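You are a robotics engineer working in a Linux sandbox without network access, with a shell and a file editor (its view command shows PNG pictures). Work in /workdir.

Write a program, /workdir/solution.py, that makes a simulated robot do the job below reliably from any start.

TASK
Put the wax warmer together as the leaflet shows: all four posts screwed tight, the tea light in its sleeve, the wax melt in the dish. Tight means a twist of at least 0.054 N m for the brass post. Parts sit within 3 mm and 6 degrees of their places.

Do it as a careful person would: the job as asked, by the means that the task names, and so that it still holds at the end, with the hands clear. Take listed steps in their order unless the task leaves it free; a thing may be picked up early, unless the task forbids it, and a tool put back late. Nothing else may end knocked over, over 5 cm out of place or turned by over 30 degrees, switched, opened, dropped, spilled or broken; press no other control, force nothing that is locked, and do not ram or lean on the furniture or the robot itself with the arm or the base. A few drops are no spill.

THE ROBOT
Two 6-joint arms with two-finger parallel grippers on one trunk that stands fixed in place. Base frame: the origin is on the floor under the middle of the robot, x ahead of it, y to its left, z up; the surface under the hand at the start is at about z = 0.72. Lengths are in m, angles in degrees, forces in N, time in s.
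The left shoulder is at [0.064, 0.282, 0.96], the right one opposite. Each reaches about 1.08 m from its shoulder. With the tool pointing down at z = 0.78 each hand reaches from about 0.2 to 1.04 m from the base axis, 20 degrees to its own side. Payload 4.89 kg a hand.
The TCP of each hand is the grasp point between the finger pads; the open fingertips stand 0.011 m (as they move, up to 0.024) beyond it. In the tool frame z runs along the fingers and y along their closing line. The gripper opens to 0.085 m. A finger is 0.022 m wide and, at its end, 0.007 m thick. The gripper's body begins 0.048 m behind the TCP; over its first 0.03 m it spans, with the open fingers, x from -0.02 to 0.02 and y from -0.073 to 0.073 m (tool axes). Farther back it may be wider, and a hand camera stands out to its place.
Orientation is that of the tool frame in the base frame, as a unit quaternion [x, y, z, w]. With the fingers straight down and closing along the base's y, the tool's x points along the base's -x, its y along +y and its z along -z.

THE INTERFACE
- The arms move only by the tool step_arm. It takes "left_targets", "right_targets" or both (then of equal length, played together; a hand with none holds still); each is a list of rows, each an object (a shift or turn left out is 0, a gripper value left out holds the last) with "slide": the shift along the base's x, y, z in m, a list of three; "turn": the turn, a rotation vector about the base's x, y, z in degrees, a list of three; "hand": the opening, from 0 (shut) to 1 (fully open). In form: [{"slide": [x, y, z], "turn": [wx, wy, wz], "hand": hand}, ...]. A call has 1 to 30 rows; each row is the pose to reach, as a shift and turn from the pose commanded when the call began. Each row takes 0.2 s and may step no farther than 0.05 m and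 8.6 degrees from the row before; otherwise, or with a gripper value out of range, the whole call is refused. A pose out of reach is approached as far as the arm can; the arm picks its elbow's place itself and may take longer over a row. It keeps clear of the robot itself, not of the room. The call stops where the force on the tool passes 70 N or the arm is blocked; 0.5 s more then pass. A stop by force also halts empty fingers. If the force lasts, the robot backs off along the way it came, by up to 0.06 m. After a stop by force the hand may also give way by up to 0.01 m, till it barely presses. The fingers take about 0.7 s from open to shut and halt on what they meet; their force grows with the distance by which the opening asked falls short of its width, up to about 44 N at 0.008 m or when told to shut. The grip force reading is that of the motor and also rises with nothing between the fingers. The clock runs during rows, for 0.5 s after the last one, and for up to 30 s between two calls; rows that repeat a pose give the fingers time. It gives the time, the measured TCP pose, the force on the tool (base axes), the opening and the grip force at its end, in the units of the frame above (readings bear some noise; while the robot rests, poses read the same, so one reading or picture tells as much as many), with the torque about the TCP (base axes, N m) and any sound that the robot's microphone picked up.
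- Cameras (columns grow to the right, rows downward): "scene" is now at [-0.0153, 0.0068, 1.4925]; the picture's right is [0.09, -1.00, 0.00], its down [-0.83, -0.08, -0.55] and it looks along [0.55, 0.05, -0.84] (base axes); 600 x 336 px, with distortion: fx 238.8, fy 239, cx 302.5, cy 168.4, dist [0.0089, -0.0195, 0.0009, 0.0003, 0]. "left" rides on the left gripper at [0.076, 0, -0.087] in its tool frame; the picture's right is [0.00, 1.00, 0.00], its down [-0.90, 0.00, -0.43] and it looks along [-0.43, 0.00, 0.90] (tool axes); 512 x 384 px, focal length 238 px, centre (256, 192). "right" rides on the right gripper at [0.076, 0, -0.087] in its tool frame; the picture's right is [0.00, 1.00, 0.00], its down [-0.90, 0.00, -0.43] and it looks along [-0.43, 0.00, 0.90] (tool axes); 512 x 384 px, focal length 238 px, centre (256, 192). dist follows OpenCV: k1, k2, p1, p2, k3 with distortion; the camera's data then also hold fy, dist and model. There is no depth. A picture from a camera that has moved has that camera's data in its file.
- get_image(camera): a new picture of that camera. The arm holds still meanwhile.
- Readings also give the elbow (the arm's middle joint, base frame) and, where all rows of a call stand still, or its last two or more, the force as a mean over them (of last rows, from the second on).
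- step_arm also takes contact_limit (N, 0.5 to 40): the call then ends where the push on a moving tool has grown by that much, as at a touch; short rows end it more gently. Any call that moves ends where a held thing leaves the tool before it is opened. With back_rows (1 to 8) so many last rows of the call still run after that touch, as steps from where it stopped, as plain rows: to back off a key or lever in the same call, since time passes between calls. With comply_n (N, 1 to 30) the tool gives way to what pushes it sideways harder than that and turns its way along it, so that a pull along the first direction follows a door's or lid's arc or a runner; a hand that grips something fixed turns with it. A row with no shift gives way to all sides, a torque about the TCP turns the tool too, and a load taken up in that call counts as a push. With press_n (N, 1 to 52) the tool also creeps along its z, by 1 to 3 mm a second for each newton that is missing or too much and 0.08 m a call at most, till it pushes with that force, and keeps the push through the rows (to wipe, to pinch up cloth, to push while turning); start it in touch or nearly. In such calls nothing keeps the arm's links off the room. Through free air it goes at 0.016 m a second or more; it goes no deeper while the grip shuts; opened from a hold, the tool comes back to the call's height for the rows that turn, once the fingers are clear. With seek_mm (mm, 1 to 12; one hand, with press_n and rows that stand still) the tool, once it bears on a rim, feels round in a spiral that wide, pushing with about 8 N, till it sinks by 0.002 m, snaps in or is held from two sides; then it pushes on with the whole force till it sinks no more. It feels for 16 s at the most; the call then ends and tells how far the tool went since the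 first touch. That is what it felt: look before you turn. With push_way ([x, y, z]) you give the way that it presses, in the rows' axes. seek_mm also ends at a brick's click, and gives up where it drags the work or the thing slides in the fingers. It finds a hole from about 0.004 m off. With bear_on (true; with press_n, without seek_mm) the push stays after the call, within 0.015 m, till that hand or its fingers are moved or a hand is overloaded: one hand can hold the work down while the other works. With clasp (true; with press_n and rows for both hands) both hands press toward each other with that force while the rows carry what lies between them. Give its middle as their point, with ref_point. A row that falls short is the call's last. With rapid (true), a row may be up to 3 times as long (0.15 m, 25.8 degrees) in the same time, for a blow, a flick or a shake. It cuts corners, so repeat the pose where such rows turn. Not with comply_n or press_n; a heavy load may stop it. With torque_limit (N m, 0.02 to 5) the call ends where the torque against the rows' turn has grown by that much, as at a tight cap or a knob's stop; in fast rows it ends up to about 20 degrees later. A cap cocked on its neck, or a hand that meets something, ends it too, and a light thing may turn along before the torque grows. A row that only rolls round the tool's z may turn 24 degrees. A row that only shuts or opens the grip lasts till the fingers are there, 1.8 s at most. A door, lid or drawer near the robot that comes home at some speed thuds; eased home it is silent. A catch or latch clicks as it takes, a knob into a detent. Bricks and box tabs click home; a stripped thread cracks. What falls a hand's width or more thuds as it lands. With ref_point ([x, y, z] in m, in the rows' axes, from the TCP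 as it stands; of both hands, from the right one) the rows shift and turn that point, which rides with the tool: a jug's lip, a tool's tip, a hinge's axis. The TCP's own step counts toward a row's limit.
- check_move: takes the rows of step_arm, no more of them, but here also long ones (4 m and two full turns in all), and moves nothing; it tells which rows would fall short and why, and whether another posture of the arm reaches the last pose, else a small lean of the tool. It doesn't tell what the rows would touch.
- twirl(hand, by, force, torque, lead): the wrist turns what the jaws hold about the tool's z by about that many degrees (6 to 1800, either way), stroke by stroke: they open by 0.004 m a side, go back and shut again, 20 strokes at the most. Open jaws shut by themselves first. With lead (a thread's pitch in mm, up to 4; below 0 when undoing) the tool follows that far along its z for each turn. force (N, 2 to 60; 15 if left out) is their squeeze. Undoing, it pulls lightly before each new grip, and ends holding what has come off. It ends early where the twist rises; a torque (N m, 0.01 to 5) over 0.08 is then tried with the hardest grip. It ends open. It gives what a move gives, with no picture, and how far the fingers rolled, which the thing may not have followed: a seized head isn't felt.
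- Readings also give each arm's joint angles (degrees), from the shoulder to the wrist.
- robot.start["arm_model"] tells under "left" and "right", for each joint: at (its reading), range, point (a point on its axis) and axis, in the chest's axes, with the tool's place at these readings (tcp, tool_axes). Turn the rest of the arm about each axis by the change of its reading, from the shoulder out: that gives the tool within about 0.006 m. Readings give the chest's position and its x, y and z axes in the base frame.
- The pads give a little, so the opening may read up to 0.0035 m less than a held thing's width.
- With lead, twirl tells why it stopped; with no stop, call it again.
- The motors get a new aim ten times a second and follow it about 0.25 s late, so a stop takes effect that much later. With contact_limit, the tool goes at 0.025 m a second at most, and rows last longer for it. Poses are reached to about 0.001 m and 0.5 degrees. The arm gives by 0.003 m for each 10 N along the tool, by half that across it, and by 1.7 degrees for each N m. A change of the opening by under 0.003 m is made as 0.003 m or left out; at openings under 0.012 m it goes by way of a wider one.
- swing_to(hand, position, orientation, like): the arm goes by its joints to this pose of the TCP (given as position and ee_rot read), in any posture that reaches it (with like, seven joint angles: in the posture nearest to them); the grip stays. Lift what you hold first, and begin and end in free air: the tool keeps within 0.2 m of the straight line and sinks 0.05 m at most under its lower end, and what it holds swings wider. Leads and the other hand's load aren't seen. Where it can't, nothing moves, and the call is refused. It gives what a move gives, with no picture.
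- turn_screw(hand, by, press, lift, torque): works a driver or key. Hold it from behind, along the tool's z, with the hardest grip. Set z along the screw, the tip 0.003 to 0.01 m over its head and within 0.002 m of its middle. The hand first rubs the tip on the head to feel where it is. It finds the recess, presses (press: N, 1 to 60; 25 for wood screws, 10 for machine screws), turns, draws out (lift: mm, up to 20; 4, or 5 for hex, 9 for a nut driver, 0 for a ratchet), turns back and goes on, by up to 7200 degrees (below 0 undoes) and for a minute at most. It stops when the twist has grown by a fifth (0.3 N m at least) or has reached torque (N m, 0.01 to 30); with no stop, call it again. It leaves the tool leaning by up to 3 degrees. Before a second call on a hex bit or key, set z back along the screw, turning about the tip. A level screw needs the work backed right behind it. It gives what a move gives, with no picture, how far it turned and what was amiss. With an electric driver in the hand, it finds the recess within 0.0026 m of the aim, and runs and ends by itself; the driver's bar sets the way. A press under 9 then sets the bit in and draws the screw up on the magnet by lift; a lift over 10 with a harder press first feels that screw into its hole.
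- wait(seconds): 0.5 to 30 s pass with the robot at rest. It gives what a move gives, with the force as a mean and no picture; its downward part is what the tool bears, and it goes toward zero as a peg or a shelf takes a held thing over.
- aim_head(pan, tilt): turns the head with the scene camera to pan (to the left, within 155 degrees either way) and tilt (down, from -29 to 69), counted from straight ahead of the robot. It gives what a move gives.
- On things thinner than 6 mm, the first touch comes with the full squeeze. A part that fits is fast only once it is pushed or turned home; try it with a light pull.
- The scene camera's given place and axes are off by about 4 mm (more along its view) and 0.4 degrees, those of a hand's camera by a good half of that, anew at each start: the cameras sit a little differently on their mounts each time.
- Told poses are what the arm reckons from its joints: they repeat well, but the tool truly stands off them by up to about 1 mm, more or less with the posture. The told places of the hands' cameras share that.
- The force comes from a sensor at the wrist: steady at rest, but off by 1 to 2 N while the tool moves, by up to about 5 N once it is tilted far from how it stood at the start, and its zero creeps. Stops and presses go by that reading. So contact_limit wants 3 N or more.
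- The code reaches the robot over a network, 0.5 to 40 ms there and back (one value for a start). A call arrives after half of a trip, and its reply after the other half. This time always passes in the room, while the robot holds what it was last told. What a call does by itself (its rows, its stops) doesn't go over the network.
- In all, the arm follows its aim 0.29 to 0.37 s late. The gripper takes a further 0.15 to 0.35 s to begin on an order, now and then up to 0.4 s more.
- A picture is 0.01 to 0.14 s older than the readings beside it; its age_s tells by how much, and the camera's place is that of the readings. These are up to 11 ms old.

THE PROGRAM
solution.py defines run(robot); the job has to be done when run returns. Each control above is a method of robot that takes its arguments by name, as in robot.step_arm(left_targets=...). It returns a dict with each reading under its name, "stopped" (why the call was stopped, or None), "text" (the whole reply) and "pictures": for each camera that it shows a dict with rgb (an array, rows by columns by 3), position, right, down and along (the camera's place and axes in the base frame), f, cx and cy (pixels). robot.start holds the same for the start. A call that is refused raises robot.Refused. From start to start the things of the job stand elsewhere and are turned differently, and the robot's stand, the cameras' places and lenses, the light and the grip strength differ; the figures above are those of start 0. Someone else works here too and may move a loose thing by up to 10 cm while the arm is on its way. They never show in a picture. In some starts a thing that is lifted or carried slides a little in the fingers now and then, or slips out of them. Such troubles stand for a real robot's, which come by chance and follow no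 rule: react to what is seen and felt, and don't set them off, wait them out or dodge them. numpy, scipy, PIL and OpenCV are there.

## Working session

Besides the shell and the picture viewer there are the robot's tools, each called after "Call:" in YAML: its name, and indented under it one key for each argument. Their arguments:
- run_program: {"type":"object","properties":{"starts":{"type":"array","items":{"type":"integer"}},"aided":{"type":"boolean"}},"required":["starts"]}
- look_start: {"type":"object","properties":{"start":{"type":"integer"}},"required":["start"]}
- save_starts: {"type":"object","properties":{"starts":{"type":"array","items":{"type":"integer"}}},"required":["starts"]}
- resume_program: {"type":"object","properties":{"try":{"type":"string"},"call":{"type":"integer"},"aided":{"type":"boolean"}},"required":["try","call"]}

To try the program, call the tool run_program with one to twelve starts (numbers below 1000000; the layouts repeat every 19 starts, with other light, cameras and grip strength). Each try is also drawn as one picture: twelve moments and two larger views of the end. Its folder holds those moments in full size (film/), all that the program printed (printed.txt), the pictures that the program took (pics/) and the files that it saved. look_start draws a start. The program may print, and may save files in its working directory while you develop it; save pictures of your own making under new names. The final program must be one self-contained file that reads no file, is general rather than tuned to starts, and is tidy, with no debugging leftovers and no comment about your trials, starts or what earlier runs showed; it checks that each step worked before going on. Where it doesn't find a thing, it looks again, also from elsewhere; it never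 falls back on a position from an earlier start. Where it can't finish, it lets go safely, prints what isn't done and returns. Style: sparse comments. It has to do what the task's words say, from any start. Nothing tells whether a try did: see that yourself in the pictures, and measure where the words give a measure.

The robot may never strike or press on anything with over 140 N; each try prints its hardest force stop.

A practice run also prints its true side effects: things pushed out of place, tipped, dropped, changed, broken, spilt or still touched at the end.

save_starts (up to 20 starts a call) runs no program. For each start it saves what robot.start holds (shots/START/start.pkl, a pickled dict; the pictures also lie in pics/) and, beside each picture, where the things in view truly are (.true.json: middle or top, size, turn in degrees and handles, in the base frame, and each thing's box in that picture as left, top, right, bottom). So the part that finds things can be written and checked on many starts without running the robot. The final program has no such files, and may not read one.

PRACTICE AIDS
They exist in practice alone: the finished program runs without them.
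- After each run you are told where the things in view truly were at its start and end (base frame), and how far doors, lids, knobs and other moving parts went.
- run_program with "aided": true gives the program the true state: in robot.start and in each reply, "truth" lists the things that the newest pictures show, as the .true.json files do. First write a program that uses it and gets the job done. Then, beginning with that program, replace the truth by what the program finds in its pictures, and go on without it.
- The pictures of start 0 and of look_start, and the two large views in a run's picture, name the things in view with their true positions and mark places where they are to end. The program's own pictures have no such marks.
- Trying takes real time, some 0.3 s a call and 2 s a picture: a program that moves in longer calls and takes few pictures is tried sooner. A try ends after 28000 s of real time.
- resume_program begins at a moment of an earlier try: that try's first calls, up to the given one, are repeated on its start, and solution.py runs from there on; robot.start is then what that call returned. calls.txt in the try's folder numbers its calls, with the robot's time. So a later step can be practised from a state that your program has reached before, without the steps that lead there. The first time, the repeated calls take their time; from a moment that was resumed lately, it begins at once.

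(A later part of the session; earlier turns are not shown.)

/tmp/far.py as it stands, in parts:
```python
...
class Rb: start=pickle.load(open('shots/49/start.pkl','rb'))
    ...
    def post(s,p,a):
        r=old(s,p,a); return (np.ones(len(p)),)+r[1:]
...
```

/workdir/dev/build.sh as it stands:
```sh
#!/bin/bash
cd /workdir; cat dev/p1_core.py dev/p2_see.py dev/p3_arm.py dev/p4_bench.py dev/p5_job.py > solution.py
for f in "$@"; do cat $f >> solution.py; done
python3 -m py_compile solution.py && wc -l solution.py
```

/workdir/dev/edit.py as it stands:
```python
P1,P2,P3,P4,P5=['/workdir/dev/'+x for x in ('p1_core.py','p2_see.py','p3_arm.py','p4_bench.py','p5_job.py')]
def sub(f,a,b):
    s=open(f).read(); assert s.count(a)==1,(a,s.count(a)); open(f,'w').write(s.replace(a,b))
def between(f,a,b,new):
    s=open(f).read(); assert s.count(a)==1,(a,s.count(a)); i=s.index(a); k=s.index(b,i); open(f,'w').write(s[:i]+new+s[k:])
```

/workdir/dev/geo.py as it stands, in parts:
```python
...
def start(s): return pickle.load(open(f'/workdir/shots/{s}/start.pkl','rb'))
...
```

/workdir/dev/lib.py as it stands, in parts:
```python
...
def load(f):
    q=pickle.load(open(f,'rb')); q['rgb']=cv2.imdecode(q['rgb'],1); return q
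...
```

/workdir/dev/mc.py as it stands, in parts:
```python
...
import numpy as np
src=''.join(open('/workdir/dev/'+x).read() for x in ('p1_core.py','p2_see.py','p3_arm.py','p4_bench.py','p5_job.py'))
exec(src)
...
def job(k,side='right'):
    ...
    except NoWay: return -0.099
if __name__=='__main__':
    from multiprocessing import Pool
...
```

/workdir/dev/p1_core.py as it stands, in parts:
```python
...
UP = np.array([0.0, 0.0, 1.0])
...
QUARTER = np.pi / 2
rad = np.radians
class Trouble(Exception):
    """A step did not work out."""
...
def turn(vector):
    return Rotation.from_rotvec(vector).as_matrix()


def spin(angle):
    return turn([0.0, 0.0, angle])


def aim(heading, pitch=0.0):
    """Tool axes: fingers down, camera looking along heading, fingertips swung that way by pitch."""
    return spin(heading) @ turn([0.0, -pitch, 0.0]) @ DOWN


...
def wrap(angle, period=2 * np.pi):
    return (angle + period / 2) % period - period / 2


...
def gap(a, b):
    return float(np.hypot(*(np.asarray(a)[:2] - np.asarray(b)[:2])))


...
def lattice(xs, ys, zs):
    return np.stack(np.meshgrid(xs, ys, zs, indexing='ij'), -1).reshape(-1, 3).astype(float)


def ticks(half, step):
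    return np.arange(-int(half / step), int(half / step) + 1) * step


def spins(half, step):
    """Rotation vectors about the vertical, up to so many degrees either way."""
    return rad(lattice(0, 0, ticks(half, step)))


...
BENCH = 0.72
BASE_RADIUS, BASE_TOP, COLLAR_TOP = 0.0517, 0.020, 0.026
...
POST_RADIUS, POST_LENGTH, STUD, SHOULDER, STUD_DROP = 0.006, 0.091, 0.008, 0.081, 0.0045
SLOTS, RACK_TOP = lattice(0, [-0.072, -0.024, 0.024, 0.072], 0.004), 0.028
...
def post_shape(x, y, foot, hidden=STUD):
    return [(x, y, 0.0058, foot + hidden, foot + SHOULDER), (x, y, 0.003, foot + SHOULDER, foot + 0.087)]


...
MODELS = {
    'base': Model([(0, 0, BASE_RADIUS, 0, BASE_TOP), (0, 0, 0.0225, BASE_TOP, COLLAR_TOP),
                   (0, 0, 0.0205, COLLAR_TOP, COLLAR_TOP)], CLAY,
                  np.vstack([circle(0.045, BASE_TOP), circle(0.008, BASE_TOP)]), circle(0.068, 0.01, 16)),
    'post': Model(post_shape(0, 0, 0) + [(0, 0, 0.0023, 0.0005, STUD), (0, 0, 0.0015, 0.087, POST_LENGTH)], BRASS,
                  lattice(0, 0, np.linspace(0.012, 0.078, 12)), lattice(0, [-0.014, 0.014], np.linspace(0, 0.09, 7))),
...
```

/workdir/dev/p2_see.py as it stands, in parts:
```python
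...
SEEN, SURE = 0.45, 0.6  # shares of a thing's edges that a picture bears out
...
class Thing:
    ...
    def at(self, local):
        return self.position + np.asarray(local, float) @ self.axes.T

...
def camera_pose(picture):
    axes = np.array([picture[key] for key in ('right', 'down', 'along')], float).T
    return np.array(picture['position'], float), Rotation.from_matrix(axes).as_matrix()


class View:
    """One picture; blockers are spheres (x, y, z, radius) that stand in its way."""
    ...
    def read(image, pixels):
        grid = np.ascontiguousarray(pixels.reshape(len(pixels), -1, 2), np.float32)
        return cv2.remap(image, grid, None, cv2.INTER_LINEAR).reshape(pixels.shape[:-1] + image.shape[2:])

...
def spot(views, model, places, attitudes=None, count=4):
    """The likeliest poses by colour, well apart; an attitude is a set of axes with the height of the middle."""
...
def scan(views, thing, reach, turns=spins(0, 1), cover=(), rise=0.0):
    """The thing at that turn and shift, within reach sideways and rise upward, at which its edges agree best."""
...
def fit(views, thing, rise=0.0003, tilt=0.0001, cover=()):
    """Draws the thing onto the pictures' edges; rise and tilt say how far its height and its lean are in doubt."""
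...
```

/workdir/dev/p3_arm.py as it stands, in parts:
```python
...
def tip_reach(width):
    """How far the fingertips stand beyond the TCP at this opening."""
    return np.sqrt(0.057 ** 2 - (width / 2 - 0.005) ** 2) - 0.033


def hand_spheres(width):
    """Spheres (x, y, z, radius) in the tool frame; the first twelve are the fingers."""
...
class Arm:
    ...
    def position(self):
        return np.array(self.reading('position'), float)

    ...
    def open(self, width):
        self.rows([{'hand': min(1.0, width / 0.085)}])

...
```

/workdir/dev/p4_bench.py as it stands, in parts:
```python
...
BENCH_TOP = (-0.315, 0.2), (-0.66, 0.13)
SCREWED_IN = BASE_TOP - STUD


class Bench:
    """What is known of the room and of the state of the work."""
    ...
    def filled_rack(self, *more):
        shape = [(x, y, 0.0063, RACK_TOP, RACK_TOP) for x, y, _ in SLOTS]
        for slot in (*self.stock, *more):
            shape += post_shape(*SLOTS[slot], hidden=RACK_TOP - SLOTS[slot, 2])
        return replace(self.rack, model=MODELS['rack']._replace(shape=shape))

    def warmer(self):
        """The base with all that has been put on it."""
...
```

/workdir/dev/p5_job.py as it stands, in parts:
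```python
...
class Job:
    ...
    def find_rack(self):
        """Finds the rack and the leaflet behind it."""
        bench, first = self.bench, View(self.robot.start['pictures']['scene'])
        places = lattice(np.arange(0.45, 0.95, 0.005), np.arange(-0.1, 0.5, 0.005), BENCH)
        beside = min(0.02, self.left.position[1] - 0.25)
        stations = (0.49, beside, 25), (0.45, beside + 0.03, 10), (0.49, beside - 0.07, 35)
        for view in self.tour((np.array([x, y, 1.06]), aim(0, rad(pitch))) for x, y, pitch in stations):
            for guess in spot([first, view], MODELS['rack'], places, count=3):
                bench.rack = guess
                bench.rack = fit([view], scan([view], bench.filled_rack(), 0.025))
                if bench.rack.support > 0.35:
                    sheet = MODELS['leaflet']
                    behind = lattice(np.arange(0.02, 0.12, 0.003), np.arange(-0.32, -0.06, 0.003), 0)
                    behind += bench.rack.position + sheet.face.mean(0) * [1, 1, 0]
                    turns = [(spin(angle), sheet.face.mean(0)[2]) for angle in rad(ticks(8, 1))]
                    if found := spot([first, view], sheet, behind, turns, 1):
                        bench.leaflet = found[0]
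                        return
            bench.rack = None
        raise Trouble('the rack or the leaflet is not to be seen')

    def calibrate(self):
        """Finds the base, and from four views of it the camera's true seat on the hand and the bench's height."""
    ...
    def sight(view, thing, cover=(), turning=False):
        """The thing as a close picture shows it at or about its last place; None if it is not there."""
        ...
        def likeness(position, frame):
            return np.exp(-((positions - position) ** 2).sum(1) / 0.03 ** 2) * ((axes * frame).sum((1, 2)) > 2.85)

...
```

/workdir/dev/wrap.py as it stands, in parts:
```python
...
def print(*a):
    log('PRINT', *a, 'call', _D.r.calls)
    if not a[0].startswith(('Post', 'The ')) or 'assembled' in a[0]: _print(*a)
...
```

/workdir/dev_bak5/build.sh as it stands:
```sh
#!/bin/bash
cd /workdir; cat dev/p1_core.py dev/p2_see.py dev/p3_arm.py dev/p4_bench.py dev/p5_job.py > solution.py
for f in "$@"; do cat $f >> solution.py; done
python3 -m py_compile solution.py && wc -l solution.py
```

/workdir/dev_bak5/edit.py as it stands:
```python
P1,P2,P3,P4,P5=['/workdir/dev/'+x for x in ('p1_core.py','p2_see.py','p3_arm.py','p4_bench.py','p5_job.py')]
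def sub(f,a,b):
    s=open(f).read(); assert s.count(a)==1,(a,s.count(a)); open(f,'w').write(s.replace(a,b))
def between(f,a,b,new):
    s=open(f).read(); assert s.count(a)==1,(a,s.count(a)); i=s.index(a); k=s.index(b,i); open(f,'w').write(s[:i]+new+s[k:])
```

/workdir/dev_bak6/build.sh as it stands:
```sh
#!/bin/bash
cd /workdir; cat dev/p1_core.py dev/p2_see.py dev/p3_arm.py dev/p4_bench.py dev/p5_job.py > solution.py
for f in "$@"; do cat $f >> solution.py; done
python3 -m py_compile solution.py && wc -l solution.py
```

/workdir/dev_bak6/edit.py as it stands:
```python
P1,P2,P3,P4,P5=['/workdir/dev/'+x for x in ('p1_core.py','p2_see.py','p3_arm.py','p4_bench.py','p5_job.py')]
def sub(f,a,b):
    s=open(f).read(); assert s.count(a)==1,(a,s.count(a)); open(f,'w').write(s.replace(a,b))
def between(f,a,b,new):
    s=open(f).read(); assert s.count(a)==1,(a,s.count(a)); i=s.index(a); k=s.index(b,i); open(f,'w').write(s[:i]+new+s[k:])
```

Call:
run_program:
  starts: [219,220,221,222,223,224,225,226,227]

```text
start 219: the program ran to its end; ended at 1046 s after 552 calls; force stops 0; side effects: none; picture: runs/049_start219/film.png
truly, at the start (base frame, m): warmer base middle [0.555, -0.08, 0.733], turned 156.0 degrees; tea light middle [0.515, 0.132, 0.728], turned 171.0 degrees; amber glass sleeve middle [0.508, 0.245, 0.743], turned 70.0 degrees; top ring middle [0.713, -0.084, 0.727], turned -3.0 degrees; melt dish middle [0.652, 0.06, 0.732], turned -76.0 degrees; wax melt middle [0.662, -0.253, 0.73], turned 26.0 degrees; brass post middle [0.74, 0.287, 0.769], turned -90.0 degrees; brass post middle [0.74, 0.239, 0.769], turned -90.0 degrees; brass post middle [0.74, 0.191, 0.769], turned -90.0 degrees; brass post middle [0.74, 0.143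, 0.769], turned -90.0 degrees; wax warmer leaflet middle [0.896, 0.015, 0.848], turned -90.0 degrees; knobbed pot lid middle [0.63, 0.6, 1.286], turned -15.0 degrees; wax melt box middle [0.525, -0.385, 0.736], turned -88.0 degrees
truly, at the end (base frame, m): warmer base middle [0.557, -0.081, 0.733], turned 154.0 degrees; tea light middle [0.557, -0.082, 0.748], turned -175.0 degrees; amber glass sleeve middle [0.558, -0.081, 0.763], turned 98.0 degrees; top ring middle [0.558, -0.081, 0.82], turned -25.0 degrees; melt dish middle [0.558, -0.081, 0.831], turned -116.0 degrees; wax melt middle [0.558, -0.082, 0.843], turned -4.0 degrees; brass post middle [0.52, -0.095, 0.778], turned -93.0 degrees; brass post middle [0.544, -0.044, 0.778], turned -131.0 degrees; brass post middle [0.571, -0.119, 0.778], turned -96.0 degrees; brass post middle [0.595, -0.068, 0.778], turned -111.0 degrees; wax warmer leaflet middle [0.896, 0.015, 0.848], turned -90.0 degrees; wax melt box middle [0.525, -0.385, 0.736], turned -88.0 degrees
Post 1 is tight: it bore 0.092 N m.
Post 2 is tight: it bore 0.092 N m.
Post 3 is tight: it bore 0.092 N m.
Post 4 is tight: it bore 0.092 N m.
The tea light is in its place, 1.5 mm off.
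The sleeve is in its place, 0.7 mm off.
Trouble: the top ring does not go in.
The top ring is in its place, 0.6 mm off.
The dish is in its place, 0.3 mm off.
The wax melt is in its place, 0.5 mm off.
The wax warmer is assembled.

start 220: the program ran to its end; ended at 934 s after 496 calls; force stops 0; side effects: none; picture: runs/049_start220/film.png
truly, at the start (base frame, m): warmer base middle [0.546, 0.136, 0.733], turned -110.0 degrees; tea light middle [0.713, 0.393, 0.728], turned -89.0 degrees; amber glass sleeve middle [0.514, 0.345, 0.743], turned -94.0 degrees; top ring middle [0.568, -0.02, 0.727], turned -86.0 degrees; melt dish middle [0.428, -0.146, 0.732], turned -114.0 degrees; wax melt middle [0.412, -0.06, 0.73], turned 147.0 degrees; brass post middle [0.64, 0.387, 0.769], turned -90.0 degrees; brass post middle [0.64, 0.339, 0.769], turned -90.0 degrees; brass post middle [0.64, 0.291, 0.769], turned -90.0 degrees; brass post middle [0.64, 0.243, 0.769], turned -90.0 degrees; wax warmer leaflet middle [0.792, 0.144, 0.848], turned -88.0 degrees; wax melt box middle [0.425, -0.285, 0.736], turned -88.0 degrees; address label middle [0.618, -0.365, 0.795], turned -90.0 degrees; lid middle [0.58, 0.753, 0.929], turned -90.0 degrees
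truly, at the end (base frame, m): warmer base middle [0.546, 0.138, 0.733], turned -110.0 degrees; tea light middle [0.546, 0.138, 0.748], turned -103.0 degrees; amber glass sleeve middle [0.546, 0.138, 0.763], turned -65.0 degrees; top ring middle [0.546, 0.138, 0.82], turned -111.0 degrees; melt dish middle [0.546, 0.137, 0.831], turned -95.0 degrees; wax melt middle [0.546, 0.138, 0.843], turned -174.0 degrees; brass post middle [0.509, 0.121, 0.778], turned -105.0 degrees; brass post middle [0.529, 0.174, 0.778], turned -130.0 degrees; brass post middle [0.562, 0.101, 0.778], turned -111.0 degrees; brass post middle [0.582, 0.154, 0.778], turned -106.0 degrees; wax warmer leaflet middle [0.793, 0.14, 0.848], turned -88.0 degrees
Post 1 is tight: it bore 0.092 N m.
Post 2 is tight: it bore 0.092 N m.
Post 3 is tight: it bore 0.092 N m.
Post 4 is tight: it bore 0.092 N m.
The tea light is in its place, 1.1 mm off.
Trouble: the sleeve is not where it seemed to be.
The sleeve is in its place, 0.7 mm off.
The top ring is in its place, 0.3 mm off.
The dish is in its place, 0.7 mm off.
The wax melt is in its place, 0.4 mm off.
The wax warmer is assembled.

start 221: the program ran to its end; ended at 830 s after 465 calls; force stops 0; side effects: none; picture: runs/049_start221/film.png
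truly, at the start (base frame, m): warmer base middle [0.541, 0.186, 0.733], turned 104.0 degrees; tea light middle [0.605, -0.002, 0.728], turned 127.0 degrees; amber glass sleeve middle [0.433, 0.305, 0.743], turned 11.0 degrees; top ring middle [0.556, -0.169, 0.727], turned -117.0 degrees; melt dish middle [0.474, -0.006, 0.732], turned 32.0 degrees; wax melt middle [0.372, -0.095, 0.73], turned 7.0 degrees; brass post middle [0.64, 0.387, 0.769], turned -90.0 degrees; brass post middle [0.64, 0.339, 0.769], turned -90.0 degrees; brass post middle [0.64, 0.291, 0.769], turned -90.0 degrees; brass post middle [0.64, 0.243, 0.769], turned -90.0 degrees; wax warmer leaflet middle [0.787, 0.053, 0.848], turned -94.0 degrees; pigment jar middle [0.58, 0.753, 0.884], turned -90.0 degrees; wax melt box middle [0.425, -0.285, 0.736], turned -88.0 degrees; address label middle [0.618, -0.365, 0.795], turned -90.0 degrees
truly, at the end (base frame, m): warmer base middle [0.542, 0.187, 0.733], turned 104.0 degrees; tea light middle [0.542, 0.187, 0.748], turned 117.0 degrees; amber glass sleeve middle [0.542, 0.187, 0.763], turned -4.0 degrees; top ring middle [0.543, 0.187, 0.82], turned -75.0 degrees; melt dish middle [0.542, 0.187, 0.831], turned 26.0 degrees; wax melt middle [0.544, 0.187, 0.843], turned -3.0 degrees; brass post middle [0.563, 0.222, 0.778], turned -121.0 degrees; brass post middle [0.522, 0.153, 0.778], turned -106.0 degrees; brass post middle [0.508, 0.208, 0.778], turned -136.0 degrees; brass post middle [0.577, 0.167, 0.778], turned -111.0 degrees; wax warmer leaflet middle [0.787, 0.053, 0.848], turned -94.0 degrees
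Post 1 is tight: it bore 0.092 N m.
Post 2 is tight: it bore 0.092 N m.
Post 3 is tight: it bore 0.092 N m.
Post 4 is tight: it bore 0.092 N m.
The tea light is in its place, 1.2 mm off.
The sleeve is in its place, 0.6 mm off.
The top ring is in its place, 0.6 mm off.
The dish is in its place, 0.6 mm off.
The wax melt is in its place, 1.2 mm off.
The wax warmer is assembled.

start 222: the program ran to its end; ended at 848 s after 463 calls; force stops 0; side effects: none; picture: runs/049_start222/film.png
truly, at the start (base frame, m): warmer base middle [0.542, 0.106, 0.733], turned 93.0 degrees; tea light middle [0.475, -0.044, 0.728], turned -161.0 degrees; amber glass sleeve middle [0.57, 0.271, 0.743], turned -172.0 degrees; top ring middle [0.647, -0.04, 0.727], turned -91.0 degrees; melt dish middle [0.449, -0.194, 0.732], turned 89.0 degrees; wax melt middle [0.576, -0.18, 0.73], turned -81.0 degrees; brass post middle [0.69, 0.337, 0.769], turned -90.0 degrees; brass post middle [0.69, 0.289, 0.769], turned -90.0 degrees; brass post middle [0.69, 0.241, 0.769], turned -90.0 degrees; brass post middle [0.69, 0.193, 0.769], turned -90.0 degrees; wax warmer leaflet middle [0.844, 0.044, 0.848], turned -88.0 degrees; wax melt box middle [0.475, -0.335, 0.736], turned -88.0 degrees; address label middle [0.668, -0.415, 0.795], turned -90.0 degrees; lid middle [0.63, 0.703, 0.929], turned -90.0 degrees
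truly, at the end (base frame, m): warmer base middle [0.541, 0.107, 0.733], turned 91.0 degrees; tea light middle [0.541, 0.107, 0.748], turned 175.0 degrees; amber glass sleeve middle [0.542, 0.107, 0.763], turned 159.0 degrees; top ring middle [0.542, 0.107, 0.82], turned -90.0 degrees; melt dish middle [0.541, 0.107, 0.831], turned 75.0 degrees; wax melt middle [0.541, 0.106, 0.843], turned -76.0 degrees; brass post middle [0.569, 0.136, 0.778], turned 111.0 degrees; brass post middle [0.514, 0.078, 0.778], turned -108.0 degrees; brass post middle [0.513, 0.135, 0.778], turned -130.0 degrees; brass post middle [0.57, 0.08, 0.778], turned -104.0 degrees; wax warmer leaflet middle [0.844, 0.044, 0.848], turned -88.0 degrees
Post 1 is tight: it bore 0.092 N m.
Post 2 is tight: it bore 0.092 N m.
Post 3 is tight: it bore 0.092 N m.
Post 4 is tight: it bore 0.092 N m.
The tea light is in its place, 1.6 mm off.
The sleeve is in its place, 1.1 mm off.
The top ring is in its place, 0.5 mm off.
The dish is in its place, 0.4 mm off.
The wax melt is in its place, 0.5 mm off.
The wax warmer is assembled.

start 223: the program ran to its end; ended at 1353 s after 609 calls; force stops 0; side effects: none; picture: runs/049_start223/film.png
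truly, at the start (base frame, m): warmer base middle [0.398, 0.077, 0.733], turned -70.0 degrees; tea light middle [0.676, 0.255, 0.728], turned -127.0 degrees; amber glass sleeve middle [0.48, 0.231, 0.743], turned 174.0 degrees; top ring middle [0.441, -0.257, 0.727], turned -162.0 degrees; melt dish middle [0.54, -0.141, 0.732], turned 170.0 degrees; wax melt middle [0.411, -0.148, 0.73], turned -49.0 degrees; brass post middle [0.59, 0.287, 0.769], turned -90.0 degrees; brass post middle [0.59, 0.239, 0.769], turned -90.0 degrees; brass post middle [0.59, 0.191, 0.769], turned -90.0 degrees; brass post middle [0.59, 0.143, 0.769], turned -90.0 degrees; wax warmer leaflet middle [0.731, -0.022, 0.848], turned -95.0 degrees; address label middle [0.568, -0.465, 0.795], turned -90.0 degrees; wax melt box middle [0.375, -0.385, 0.736], turned -88.0 degrees; label feeder middle [0.606, -0.465, 0.757], turned -90.0 degrees; cedar candle tin middle [0.46, -0.46, 0.741], turned -90.0 degrees
truly, at the end (base frame, m): warmer base middle [0.398, 0.077, 0.733], turned -70.0 degrees; tea light middle [0.676, 0.255, 0.728], turned -127.0 degrees; amber glass sleeve middle [0.48, 0.231, 0.743], turned 174.0 degrees; top ring middle [0.441, -0.257, 0.727], turned -162.0 degrees; melt dish middle [0.54, -0.141, 0.732], turned 170.0 degrees; wax melt middle [0.411, -0.148, 0.73], turned -49.0 degrees; brass post middle [0.59, 0.287, 0.769], turned -90.0 degrees; brass post middle [0.59, 0.239, 0.769], turned -90.0 degrees; brass post middle [0.59, 0.191, 0.769], turned -90.0 degrees; brass post middle [0.59, 0.143, 0.769], turned -90.0 degrees; wax warmer leaflet middle [0.731, -0.022, 0.848], turned -95.0 degrees
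Trouble: the fingers did not close on the post.
Trouble: the post is not to be seen.
Trouble: the post is not to be seen.
Trouble: the post is not to be seen.
Trouble: the post is not to be seen.
Trouble: the post is not to be seen.
Trouble: the post is not to be seen.
Trouble: the post is not to be seen.
Trouble: the post is not to be seen.
Trouble: the post is not to be seen.
Trouble: the post is not to be seen.
Trouble: the post is not to be seen.
Trouble: the post is not to be seen.
Trouble: the post is not to be seen.
Gave up (too many tries). Not done: 4 of the posts, tea light, sleeve, top ring, dish, wax melt.

start 224: the program ran to its end; ended at 846 s after 461 calls; force stops 0; side effects: none; picture: runs/049_start224/film.png
truly, at the start (base frame, m): warmer base middle [0.451, -0.006, 0.733], turned 104.0 degrees; tea light middle [0.666, 0.099, 0.728], turned 20.0 degrees; amber glass sleeve middle [0.565, 0.164, 0.743], turned -128.0 degrees; top ring middle [0.64, -0.095, 0.727], turned 117.0 degrees; melt dish middle [0.57, -0.222, 0.732], turned -128.0 degrees; wax melt middle [0.587, 0.049, 0.73], turned -28.0 degrees; brass post middle [0.69, 0.337, 0.769], turned -90.0 degrees; brass post middle [0.69, 0.289, 0.769], turned -90.0 degrees; brass post middle [0.69, 0.241, 0.769], turned -90.0 degrees; brass post middle [0.69, 0.193, 0.769], turned -90.0 degrees; wax melt box middle [0.475, -0.335, 0.736], turned -88.0 degrees; address label middle [0.668, -0.415, 0.795], turned -90.0 degrees; cedar candle tin middle [0.56, -0.41, 0.741], turned -90.0 degrees; wax warmer leaflet middle [0.843, 0.097, 0.848], turned -90.0 degrees; label feeder middle [0.706, -0.415, 0.757], turned -90.0 degrees; lid middle [0.63, 0.703, 0.929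], turned -90.0 degrees
truly, at the end (base frame, m): warmer base middle [0.451, -0.005, 0.733], turned 105.0 degrees; tea light middle [0.45, -0.005, 0.748], turned 6.0 degrees; amber glass sleeve middle [0.451, -0.005, 0.763], turned -143.0 degrees; top ring middle [0.451, -0.005, 0.82], turned 105.0 degrees; melt dish middle [0.451, -0.005, 0.831], turned -118.0 degrees; wax melt middle [0.452, -0.005, 0.843], turned 17.0 degrees; brass post middle [0.416, 0.015, 0.778], turned -144.0 degrees; brass post middle [0.471, 0.03, 0.778], turned 175.0 degrees; brass post middle [0.431, -0.04, 0.778], turned -145.0 degrees; brass post middle [0.486, -0.025, 0.778], turned -110.0 degrees; wax melt box middle [0.475, -0.335, 0.736], turned -88.0 degrees; wax warmer leaflet middle [0.843, 0.097, 0.848], turned -90.0 degrees
Post 1 is tight: it bore 0.092 N m.
Post 2 is tight: it bore 0.092 N m.
Post 3 is tight: it bore 0.092 N m.
Post 4 is tight: it bore 0.092 N m.
The tea light is in its place, 1.3 mm off.
The sleeve is in its place, 0.3 mm off.
The top ring is in its place, 0.7 mm off.
The dish is in its place, 0.6 mm off.
The wax melt is in its place, 0.7 mm off.
The wax warmer is assembled.

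start 225: the program ran to its end; ended at 959 s after 515 calls; force stops 0; side effects: none; picture: runs/049_start225/film.png
truly, at the start (base frame, m): warmer base middle [0.655, 0.055, 0.733], turned -160.0 degrees; tea light middle [0.528, 0.096, 0.728], turned -176.0 degrees; amber glass sleeve middle [0.583, 0.222, 0.743], turned -4.0 degrees; top ring middle [0.645, -0.28, 0.727], turned -47.0 degrees; melt dish middle [0.478, -0.096, 0.732], turned 26.0 degrees; wax melt middle [0.527, -0.3, 0.73], turned -86.0 degrees; brass post middle [0.69, 0.287, 0.769], turned -90.0 degrees; brass post middle [0.69, 0.239, 0.769], turned -90.0 degrees; brass post middle [0.69, 0.191, 0.769], turned -90.0 degrees; brass post middle [0.69, 0.143, 0.769], turned -90.0 degrees; wax warmer leaflet middle [0.846, 0.015, 0.848], turned -90.0 degrees; wax melt box middle [0.475, -0.385, 0.736], turned -88.0 degrees
truly, at the end (base frame, m): warmer base middle [0.656, 0.056, 0.733], turned -161.0 degrees; tea light middle [0.655, 0.056, 0.748], turned 173.0 degrees; amber glass sleeve middle [0.656, 0.056, 0.763], turned -15.0 degrees; top ring middle [0.657, 0.056, 0.82], turned -71.0 degrees; melt dish middle [0.656, 0.055, 0.831], turned 25.0 degrees; wax melt middle [0.657, 0.056, 0.843], turned -74.0 degrees; brass post middle [0.62, 0.073, 0.778], turned -141.0 degrees; brass post middle [0.673, 0.092, 0.778], turned 37.0 degrees; brass post middle [0.638, 0.02, 0.778], turned -136.0 degrees; brass post middle [0.692, 0.039, 0.778], turned -107.0 degrees; wax warmer leaflet middle [0.846, 0.015, 0.848], turned -90.0 degrees
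Post 1 is tight: it bore 0.092 N m.
Post 2 is tight: it bore 0.092 N m.
Trouble: the post met something over its seat.
Trouble: stopped in row 7 (right hand): the held thing left the tool; the commanded pose is now the measured one.
Post 3 is tight: it bore 0.092 N m.
Post 4 is tight: it bore 0.092 N m.
The tea light is in its place, 1.4 mm off.
The sleeve is in its place, 0.6 mm off.
The top ring is in its place, 0.6 mm off.
The dish is in its place, 0.6 mm off.
The wax melt is in its place, 0.5 mm off.
The wax warmer is assembled.

start 226: the program ran to its end; ended at 814 s after 462 calls; force stops 0; side effects: none; picture: runs/049_start226/film.png
truly, at the start (base frame, m): warmer base middle [0.515, 0.117, 0.733], turned 176.0 degrees; tea light middle [0.407, 0.29, 0.728], turned -151.0 degrees; amber glass sleeve middle [0.507, 0.329, 0.743], turned -162.0 degrees; top ring middle [0.542, -0.057, 0.727], turned -92.0 degrees; melt dish middle [0.427, -0.082, 0.732], turned 169.0 degrees; wax melt middle [0.355, -0.008, 0.73], turned -147.0 degrees; brass post middle [0.59, 0.387, 0.769], turned -90.0 degrees; brass post middle [0.59, 0.339, 0.769], turned -90.0 degrees; brass post middle [0.59, 0.291, 0.769], turned -90.0 degrees; brass post middle [0.59, 0.243, 0.769], turned -90.0 degrees; wax warmer leaflet middle [0.738, 0.104, 0.848], turned -91.0 degrees; knobbed pot lid middle [0.48, 0.7, 1.286], turned -15.0 degrees; lid middle [0.53, 0.753, 0.929], turned -90.0 degrees; address label middle [0.568, -0.365, 0.795], turned -90.0 degrees; pigment jar middle [0.53, 0.753, 0.884], turned -90.0 degrees; wax melt box middle [0.375, -0.285, 0.736], turned -88.0 degrees
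truly, at the end (base frame, m): warmer base middle [0.516, 0.118, 0.733], turned 177.0 degrees; tea light middle [0.517, 0.118, 0.748], turned -135.0 degrees; amber glass sleeve middle [0.516, 0.119, 0.763], turned 179.0 degrees; top ring middle [0.516, 0.118, 0.82], turned -93.0 degrees; melt dish middle [0.516, 0.118, 0.831], turned 151.0 degrees; wax melt middle [0.516, 0.118, 0.843], turned -180.0 degrees; brass post middle [0.487, 0.091, 0.778], turned -93.0 degrees; brass post middle [0.49, 0.148, 0.778], turned -124.0 degrees; brass post middle [0.543, 0.088, 0.778], turned -98.0 degrees; brass post middle [0.546, 0.145, 0.778], turned -108.0 degrees; wax warmer leaflet middle [0.738, 0.104, 0.848], turned -91.0 degrees
Post 1 is tight: it bore 0.092 N m.
Post 2 is tight: it bore 0.092 N m.
Post 3 is tight: it bore 0.092 N m.
Post 4 is tight: it bore 0.092 N m.
The tea light is in its place, 1.2 mm off.
The sleeve is in its place, 0.8 mm off.
The top ring is in its place, 0.6 mm off.
The dish is in its place, 0.5 mm off.
The wax melt is in its place, 0.5 mm off.
The wax warmer is assembled.

start 227: the program ran to its end; ended at 907 s after 494 calls; force stops 0; side effects: none; picture: runs/049_start227/film.png
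truly, at the start (base frame, m): warmer base middle [0.439, 0.128, 0.733], turned 169.0 degrees; tea light middle [0.378, 0.343, 0.728], turned 66.0 degrees; amber glass sleeve middle [0.683, 0.391, 0.743], turned -29.0 degrees; top ring middle [0.477, -0.095, 0.727], turned -75.0 degrees; melt dish middle [0.348, -0.037, 0.732], turned 167.0 degrees; wax melt middle [0.401, -0.202, 0.73], turned -88.0 degrees; brass post middle [0.59, 0.387, 0.769], turned -90.0 degrees; brass post middle [0.59, 0.339, 0.769], turned -90.0 degrees; brass post middle [0.59, 0.291, 0.769], turned -90.0 degrees; brass post middle [0.59, 0.243, 0.769], turned -90.0 degrees; wax warmer leaflet middle [0.744, 0.089, 0.848], turned -91.0 degrees; address label middle [0.568, -0.365, 0.795], turned -90.0 degrees; wax melt box middle [0.375, -0.285, 0.736], turned -88.0 degrees; label feeder middle [0.606, -0.365, 0.757], turned -90.0 degrees; lid middle [0.53, 0.753, 0.929], turned -90.0 degrees; cedar candle tin middle [0.46, -0.36, 0.741], turned -90.0 degrees
truly, at the end (base frame, m): warmer base middle [0.439, 0.128, 0.733], turned 170.0 degrees; tea light middle [0.439, 0.128, 0.748], turned 27.0 degrees; amber glass sleeve middle [0.439, 0.128, 0.763], turned -68.0 degrees; top ring middle [0.439, 0.128, 0.82], turned -100.0 degrees; melt dish middle [0.439, 0.128, 0.831], turned 127.0 degrees; wax melt middle [0.439, 0.128, 0.843], turned -89.0 degrees; brass post middle [0.407, 0.105, 0.778], turned -100.0 degrees; brass post middle [0.417, 0.161, 0.778], turned -120.0 degrees; brass post middle [0.462, 0.095, 0.778], turned -80.0 degrees; brass post middle [0.472, 0.151, 0.778], turned -105.0 degrees; wax warmer leaflet middle [0.744, 0.089, 0.848], turned -91.0 degrees
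Post 1 is tight: it bore 0.092 N m.
Post 2 is tight: it bore 0.092 N m.
Post 3 is tight: it bore 0.092 N m.
Post 4 is tight: it bore 0.092 N m.
The tea light is in its place, 1.4 mm off.
The sleeve is in its place, 0.5 mm off.
The top ring is in its place, 0.6 mm off.
The dish is in its place, 0.4 mm off.
The wax melt is in its place, 0.2 mm off.
The wax warmer is assembled.
```

```bash
cd /workdir/runs/049_start223; ls pics | grep png | head -16 | tr '\n' ' '; python3 - <<'EOF'
from PIL import Image, ImageDraw
import glob
fs=sorted(glob.glob('pics/*_right.png'))
W,H=426,320
ids=[1,2,7,8,9,10]
im=Image.new('RGB',(3*W,2*H))
for k,i in enumerate(ids):
    p=Image.open(fs[i]).convert('RGB').resize((W,H)); ImageDraw.Draw(p).text((4,4),fs[i],fill='yellow')
    im.paste(p,(k%3*W,k//3*H))
im.save('/tmp/m223.png')
EOF
```

```text
000_left.png 000_right.png 000_scene.png 003_right.png 007_right.png 010_right.png 013_right.png 016_right.png 019_right.png 022_right.png 039_right.png 042_right.png 044_right.png 047_right.png 050_right.png 052_right.png 
```

View /tmp/m223.png

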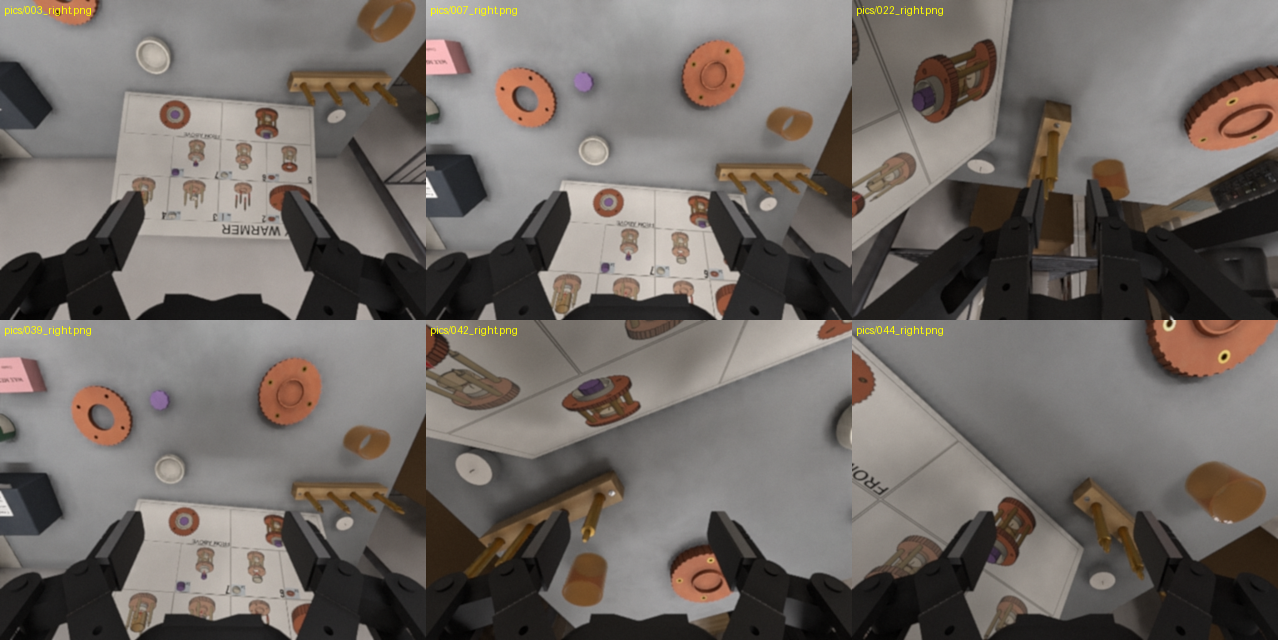

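```bash
cd /workdir; cat > dev/r223.py <<'EOF'
import json,sys
from PIL import Image
exec(''.join(open('/workdir/dev/'+x).read() for x in ('p1_core.py','p2_see.py','p3_arm.py','p4_bench.py','p5_job.py')))
np.set_printoptions(precision=1,suppress=True)
D='/workdir/runs/049_start223/pics/'
def pic(n):
    q=json.load(open(D+n+'.json')); q['rgb']=np.array(Image.open(D+n+'.png').convert('RGB')); return q
print({k:v for k,v in pic('022_right').items() if k!='rgb'})
def view(n,width=0.085):
    q=pic(n); p,a=camera_pose(q)
    L=np.array([[0,1,0],[-0.9,0,-0.43],[-0.43,0,0.9]]).T; L=Rotation.from_matrix(L).as_matrix()
    ax=a@L.T; pos=p-ax@[0.076,0,-0.087]
    s=hand_spheres(width); s=s[s[:,2]>-0.09]
    v=View(q,None,np.c_[pos+s[:,:3]@ax.T,1.3*s[:,3]]); v.tcp=pos; v.tool=ax; return v
b=Bench(); first=View(pic('000_scene')); v=view('003_right')
places = lattice(np.arange(0.45, 0.95, 0.005), np.arange(-0.1, 0.5, 0.005), BENCH)
for g in spot([first,v],MODELS['rack'],places,count=3):
    b.rack=g; r=fit([v],scan([v],b.filled_rack(),0.025)); print('guess',g.position*1000,round(g.support,2),'fit',r.position*1000,round(np.degrees(r.yaw),1),round(r.support,2))
    if r.support>0.35 and 'R' not in dir(): R=r
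b.rack=R; v=view('022_right',0.028); print('tcp',v.tcp*1000,v.tool[:,2]*10)
r=fit([v],scan([v],b.filled_rack(),0.012)); print('again',r.position*1000,round(np.degrees(r.yaw),1),round(r.support,2))
b.rack=replace(R,position=np.array([0.59,0.215,0.72]),axes=np.eye(3)); r=fit([v],b.filled_rack()); print('true start',r.position*1000,round(np.degrees(r.yaw),1),round(r.support,2))
EOF
python3 dev/r223.py; sed -n 15,32p runs/049_start223/calls.txt | tr '\n' ';'
```

```text
{'position': [0.619, -0.0181, 0.8932], 'right': [-0.9648, -0.2631, -0.0016], 'down': [-0.1499, 0.5446, 0.8252], 'along': [-0.2163, 0.7964, -0.5649], 'f': 237.6, 'cx': 256.0, 'cy': 192.0, 'age_s': 0.094}
guess [590.5 215.  720. ] 0.68 fit [588.9 215.3 720. ] -0.0 0.66
guess [590.5 175.  720. ] 0.65 fit [588.5 167.  720. ] -0.2 0.56
guess [585.5 135.  720. ] 0.48 fit [587.9 119.  720. ] -0.7 0.42
tcp [590.3  87.4 856. ] [-1.3  4.8 -8.7]
again [588.4 214.3 720. ] 0.2 0.78
true start [588.4 214.3 720. ] 0.2 0.79
15 40.8 s check_move;16 44.1 s step_arm;17 44.1 s get_image;18 45.4 s step_arm;19 46.7 s step_arm;20 47.9 s step_arm;21 50.6 s step_arm;22 51.9 s step_arm;23 53.1 s step_arm;24 54.4 s step_arm;25 55.9 s step_arm;26 57.4 s wait;27 58.7 s step_arm;28 60.7 s step_arm;29 65.2 s step_arm;30 65.2 s get_image;31 71.3 s step_arm;32 71.3 s get_image;
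```

```bash
cd /workdir; cat > dev/rk.py <<'EOF'
import json,sys,glob,re,os,pickle
from PIL import Image
exec(open('/workdir/dev/mc.py').read().split("if __name__")[0])
np.set_printoptions(precision=2,suppress=True)
def pic(D,n):
    q=json.load(open(D+n+'.json')); q['rgb']=np.array(Image.open(D+n+'.png').convert('RGB')); return q
def view(D,n,width=0.085):
    q=pic(D,n); p,a=camera_pose(q)
    L=np.array([[0,1,0],[-0.9,0,-0.43],[-0.43,0,0.9]]).T; L=Rotation.from_matrix(L).as_matrix()
    ax=a@L.T; pos=p-ax@[0.076,0,-0.087]
    s=hand_spheres(width); s=s[s[:,2]>-0.09]
    v=View(q,None,np.c_[pos+s[:,:3]@ax.T,1.3*s[:,3]]); v.tcp=pos; v.tool=ax; return v
RACK={k:job(k).bench.rack.position for k in range(19)}
RUNS=[d+'/pics/' for d in sorted(glob.glob('/workdir/runs/03[06]_start*')+glob.glob('/workdir/runs/04[0-9]_start*')+glob.glob('/workdir/runs/05[0-9]_start*')) if os.path.exists(d+'/pics/003_right.png') and '047_' not in d]
def one(D):
    k=int(re.search(r'start(\d+)',D).group(1))%19; v=view(D,'003_right'); b=Bench(); out=[]
    for s in (0,-1,1):
        b.rack=Thing(MODELS['rack'],RACK[k]+[0,0.048*s,0],np.eye(3))
        r=fit([v],scan([v],b.filled_rack(),0.02))
        per=[fit([v],replace(r,model=r.model._replace(shape=post_shape(*sl,hidden=RACK_TOP-sl[2])))).support for sl in SLOTS]
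        out.append((r.support,min(per),np.mean(per),v.likeness(MODELS['rack'],r.position[None],r.axes)[0]))
    return D,np.array(out)
if __name__=='__main__':
    from multiprocessing import Pool
    res=Pool(2).map(one,RUNS); A=np.array([r[1] for r in res]); print(len(A))
    for i,n in enumerate(('support','min post','mean post','colour')):
        m=A[:,0,i]-A[:,1:,i].max(1); print(n,'true',np.quantile(A[:,0,i],[0,.05,.5]),'wrong',np.quantile(A[:,1:,i].max(1),[.5,.95,1]),'margin',np.quantile(m,[0,.02,.05,.5]))
EOF
time python3 dev/rk.py
```

```text
81
support true [0.65 0.67 0.76] wrong [0.63 0.71 0.81] margin [-0.02  0.01  0.04  0.13]
min post true [0.57 0.61 0.69] wrong [0.24 0.37 0.4 ] margin [0.26 0.28 0.3  0.44]
mean post true [0.62 0.65 0.73] wrong [0.61 0.69 0.72] margin [0.06 0.08 0.08 0.12]
colour true [0.58 0.67 0.79] wrong [0.52 0.62 0.64] margin [0.08 0.1  0.13 0.28]
real	0m9.786s
user	0m15.008s
sys	0m0.791s
```

```bash
cd /workdir; cat > /tmp/ed.py <<'EOF'
exec(open('/workdir/dev/edit.py').read())
between(P5,"""            for guess in spot([first, view], MODELS['rack'], places, count=3):""","""        raise Trouble('the rack or the leaflet""",
"""            if bench.find_rack(view, spot([first, view], MODELS['rack'], places, count=3)):
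                sheet = MODELS['leaflet']
                behind = lattice(np.arange(0.02, 0.12, 0.003), np.arange(-0.32, -0.06, 0.003), 0)
                behind += bench.rack.position + sheet.face.mean(0) * [1, 1, 0]
                turns = [(spin(angle), sheet.face.mean(0)[2]) for angle in rad(ticks(8, 1))]
                if found := spot([first, view], sheet, behind, turns, 1):
                    bench.leaflet = found[0]
                    return
""")
sub(P4,"""            shape += post_shape(*SLOTS[slot], hidden=RACK_TOP - SLOTS[slot, 2])
        return replace(self.rack, model=MODELS['rack']._replace(shape=shape))
""","""            shape += RACKED[slot]
        return replace(self.rack, model=MODELS['rack']._replace(shape=shape))

    def find_rack(self, view, guesses):
        \"\"\"Notes the full rack. Shifted by a slot it looks much the same, so it is judged by its least clear post.\"\"\"
        found = []
        for guess, slots in product(guesses, (0, -1, 1)):
            self.rack = replace(guess, position=guess.at(slots * (SLOTS[1] - SLOTS[0])))
            rack = fit([view], scan([view], self.filled_rack(), 0.025))
            posts = [replace(rack, model=rack.model._replace(shape=shape)) for shape in RACKED]
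            found.append(replace(rack, support=min(fit([view], post).support for post in posts)))
        self.rack = max((rack for rack in found if rack.support > SEEN), key=lambda rack: rack.support, default=None)
        return self.rack
""")
sub(P4,"""SCREWED_IN = BASE_TOP - STUD
""","""SCREWED_IN = BASE_TOP - STUD
RACKED = [post_shape(x, y, foot, hidden=RACK_TOP - foot) for x, y, foot in SLOTS]
""")
EOF
python3 /tmp/ed.py; dev/build.sh; cat > dev/rk2.py <<'EOF'
exec(open('/workdir/dev/rk.py').read().split("def one(D)")[0])
import time
def one(D):
    k=int(re.search(r'start(\d+)',D).group(1))%19; v=view(D,'003_right'); first=View(pic(D,'000_scene')); b=Bench()
    places = lattice(np.arange(0.45, 0.95, 0.005), np.arange(-0.1, 0.5, 0.005), BENCH)
    G=spot([first,v],MODELS['rack'],places,count=3); t=time.process_time()
    r=b.find_rack(v,G); t=time.process_time()-t
    r2=b.find_rack(v,[replace(G[0],position=RACK[k]+[0,-0.04,0])])
    return [*(r.position-RACK[k])[:2]*1000,np.degrees(r.yaw),r.support,gap(r2.position,RACK[k])*1000,t] if r and r2 else [999]*6
from multiprocessing import Pool
A=np.array(Pool(2).map(one,RUNS)); print(len(A),A.min(0),A.max(0))
EOF
time python3 dev/rk2.py
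cd runs/049_start219; python3 - <<'EOF'
from PIL import Image, ImageDraw
import glob,re
fs=sorted(glob.glob('pics/*_right.png')); n=[int(f[5:8]) for f in fs]
i=max(range(len(n)-1),key=lambda i:n[i+1]-n[i]); print(n[i-2:i+12])
W,H=400,300; im=Image.new('RGB',(3*W,H))
j=[k for k in range(i+2,len(n)-1) if n[k]-n[k-1]>9][0]
for k,x in enumerate((i-1,i,j)):
    p=Image.open(fs[x]).convert('RGB').resize((W,H)); ImageDraw.Draw(p).text((4,4),fs[x],fill='yellow'); im.paste(p,(k*W,0))
im.save('/tmp/m219.png')
EOF
```

```text
1545 solution.py
81 [-6.72 -5.68 -0.68  0.57  0.18  0.33] [7.12 8.14 1.09 0.8  8.12 0.43]
[401, 405, 416, 486, 488, 490, 492, 497, 510, 525, 527, 529, 531, 533]
real	0m32.800s
user	0m57.713s
sys	0m1.834s
```

View /tmp/m219.png

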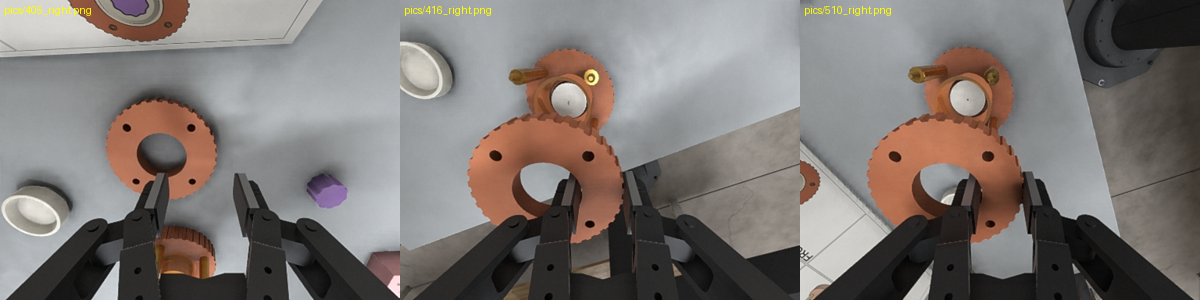

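```bash
cd /workdir; cat > dev/r219.py <<'EOF'
exec(open('/workdir/dev/rk.py').read().split("def one(D)")[0])
def go(D,start,true,yaw,names):
    b=job(start%19).bench; b.posts={}; S=[]
    n=sorted(int(f[-13:-10]) for f in glob.glob(D+'*_right.png'))
    for i in n[3:7]:
        v=view(D,'%03d_right'%i); f=scan([v],b.warmer(),0.02,rise=0.014); f=fit([v],scan([v],f,0.003,spins(45,3)),rise=0.005); S.append((v,f))
    m,base,mis=calibrate(S); print('mount',m*1000,'base',(base.position-b.base.position)*1000,round(mis,1))
    b.posts={h:SCREWED_IN for h in range(4)}; b.fitted=['tea light','sleeve']
    for nm in names:
        v=view(D,nm,0.031); v.position=v.position+v.axes@m[:3]; v.axes=v.axes@turn(m[3:])
        axes=aim(QUARTER/2); pos=(0.002+0.008)*UP+(0.008-tip_reach(0.031))*axes[:,2]+0.0364*axes[:,1]
        ring=Thing(MODELS['top ring'],v.tcp-v.tool@axes.T@pos,v.tool@axes.T)
        f=fit([v],scan([v],ring,0.008,rad(ticks(14,2))[:,None]*UP,rise=0.016),0.003,0.03)
        g=fit([v],ring,0.001,0.01)
        for t in (f,g): print(nm,'ring in hand off',(t.position-ring.position)@v.tool*1000,np.degrees(Rotation.from_matrix(t.axes@ring.axes.T).as_rotvec())@v.tool,round(t.support,2))
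        b.base=replace(base,position=np.r_[true,base.position[2]],axes=spin(rad(yaw+45)))
        w=Job.sight(v,b.warmer(),[ring],True); print('   base err',(w.position-b.base.position)*1000,round(np.degrees(wrap(w.yaw-b.base.yaw,QUARTER)),1),round(w.support,2))
go('/workdir/runs/049_start219/pics/',219,[0.557,-0.0815],154.5,['416_right','510_right'])
go('/workdir/runs/048_start211/pics/',211,[0.508,0.0015],38,['490_right','579_right'])
EOF
python3 dev/r219.py
```

```text
mount [-0.9  -3.   -5.56 -0.08  0.4   2.67] base [-1.29 -1.87  0.  ] 1.1
416_right ring in hand off [ 0.67 -0.09 -0.19] [-0.07 -0.37  0.5 ] 0.75
416_right ring in hand off [ 0.65 -0.09 -0.11] [-0.11 -0.29  0.5 ] 0.75
   base err [-0.01 -1.72 -0.02] 1.1 0.66
510_right ring in hand off [ 0.71 -0.08 -0.52] [0.18 0.17 0.13] 0.76
510_right ring in hand off [ 0.62 -0.1  -0.4 ] [0.09 0.13 0.09] 0.76
   base err [-0.77 -1.68 -0.15] -0.2 0.74
mount [ 1.81  1.45 -2.33  2.18 -3.58  0.48] base [-2.57 -0.3   1.51] 0.6
490_right ring in hand off [0.74 0.18 0.94] [0.09 0.57 2.95] 0.69
490_right ring in hand off [0.68 0.18 0.85] [0.07 0.36 2.92] 0.7
   base err [-3.12 -0.09  0.36] 0.4 0.65
579_right ring in hand off [ 0.5   0.1  -1.77] [ 0.47  0.58 -0.13] 0.65
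579_right ring in hand off [ 0.47  0.12 -1.74] [ 0.31  0.52 -0.18] 0.64
   base err [-3.14 -0.77  0.2 ] -0.7 0.64
```

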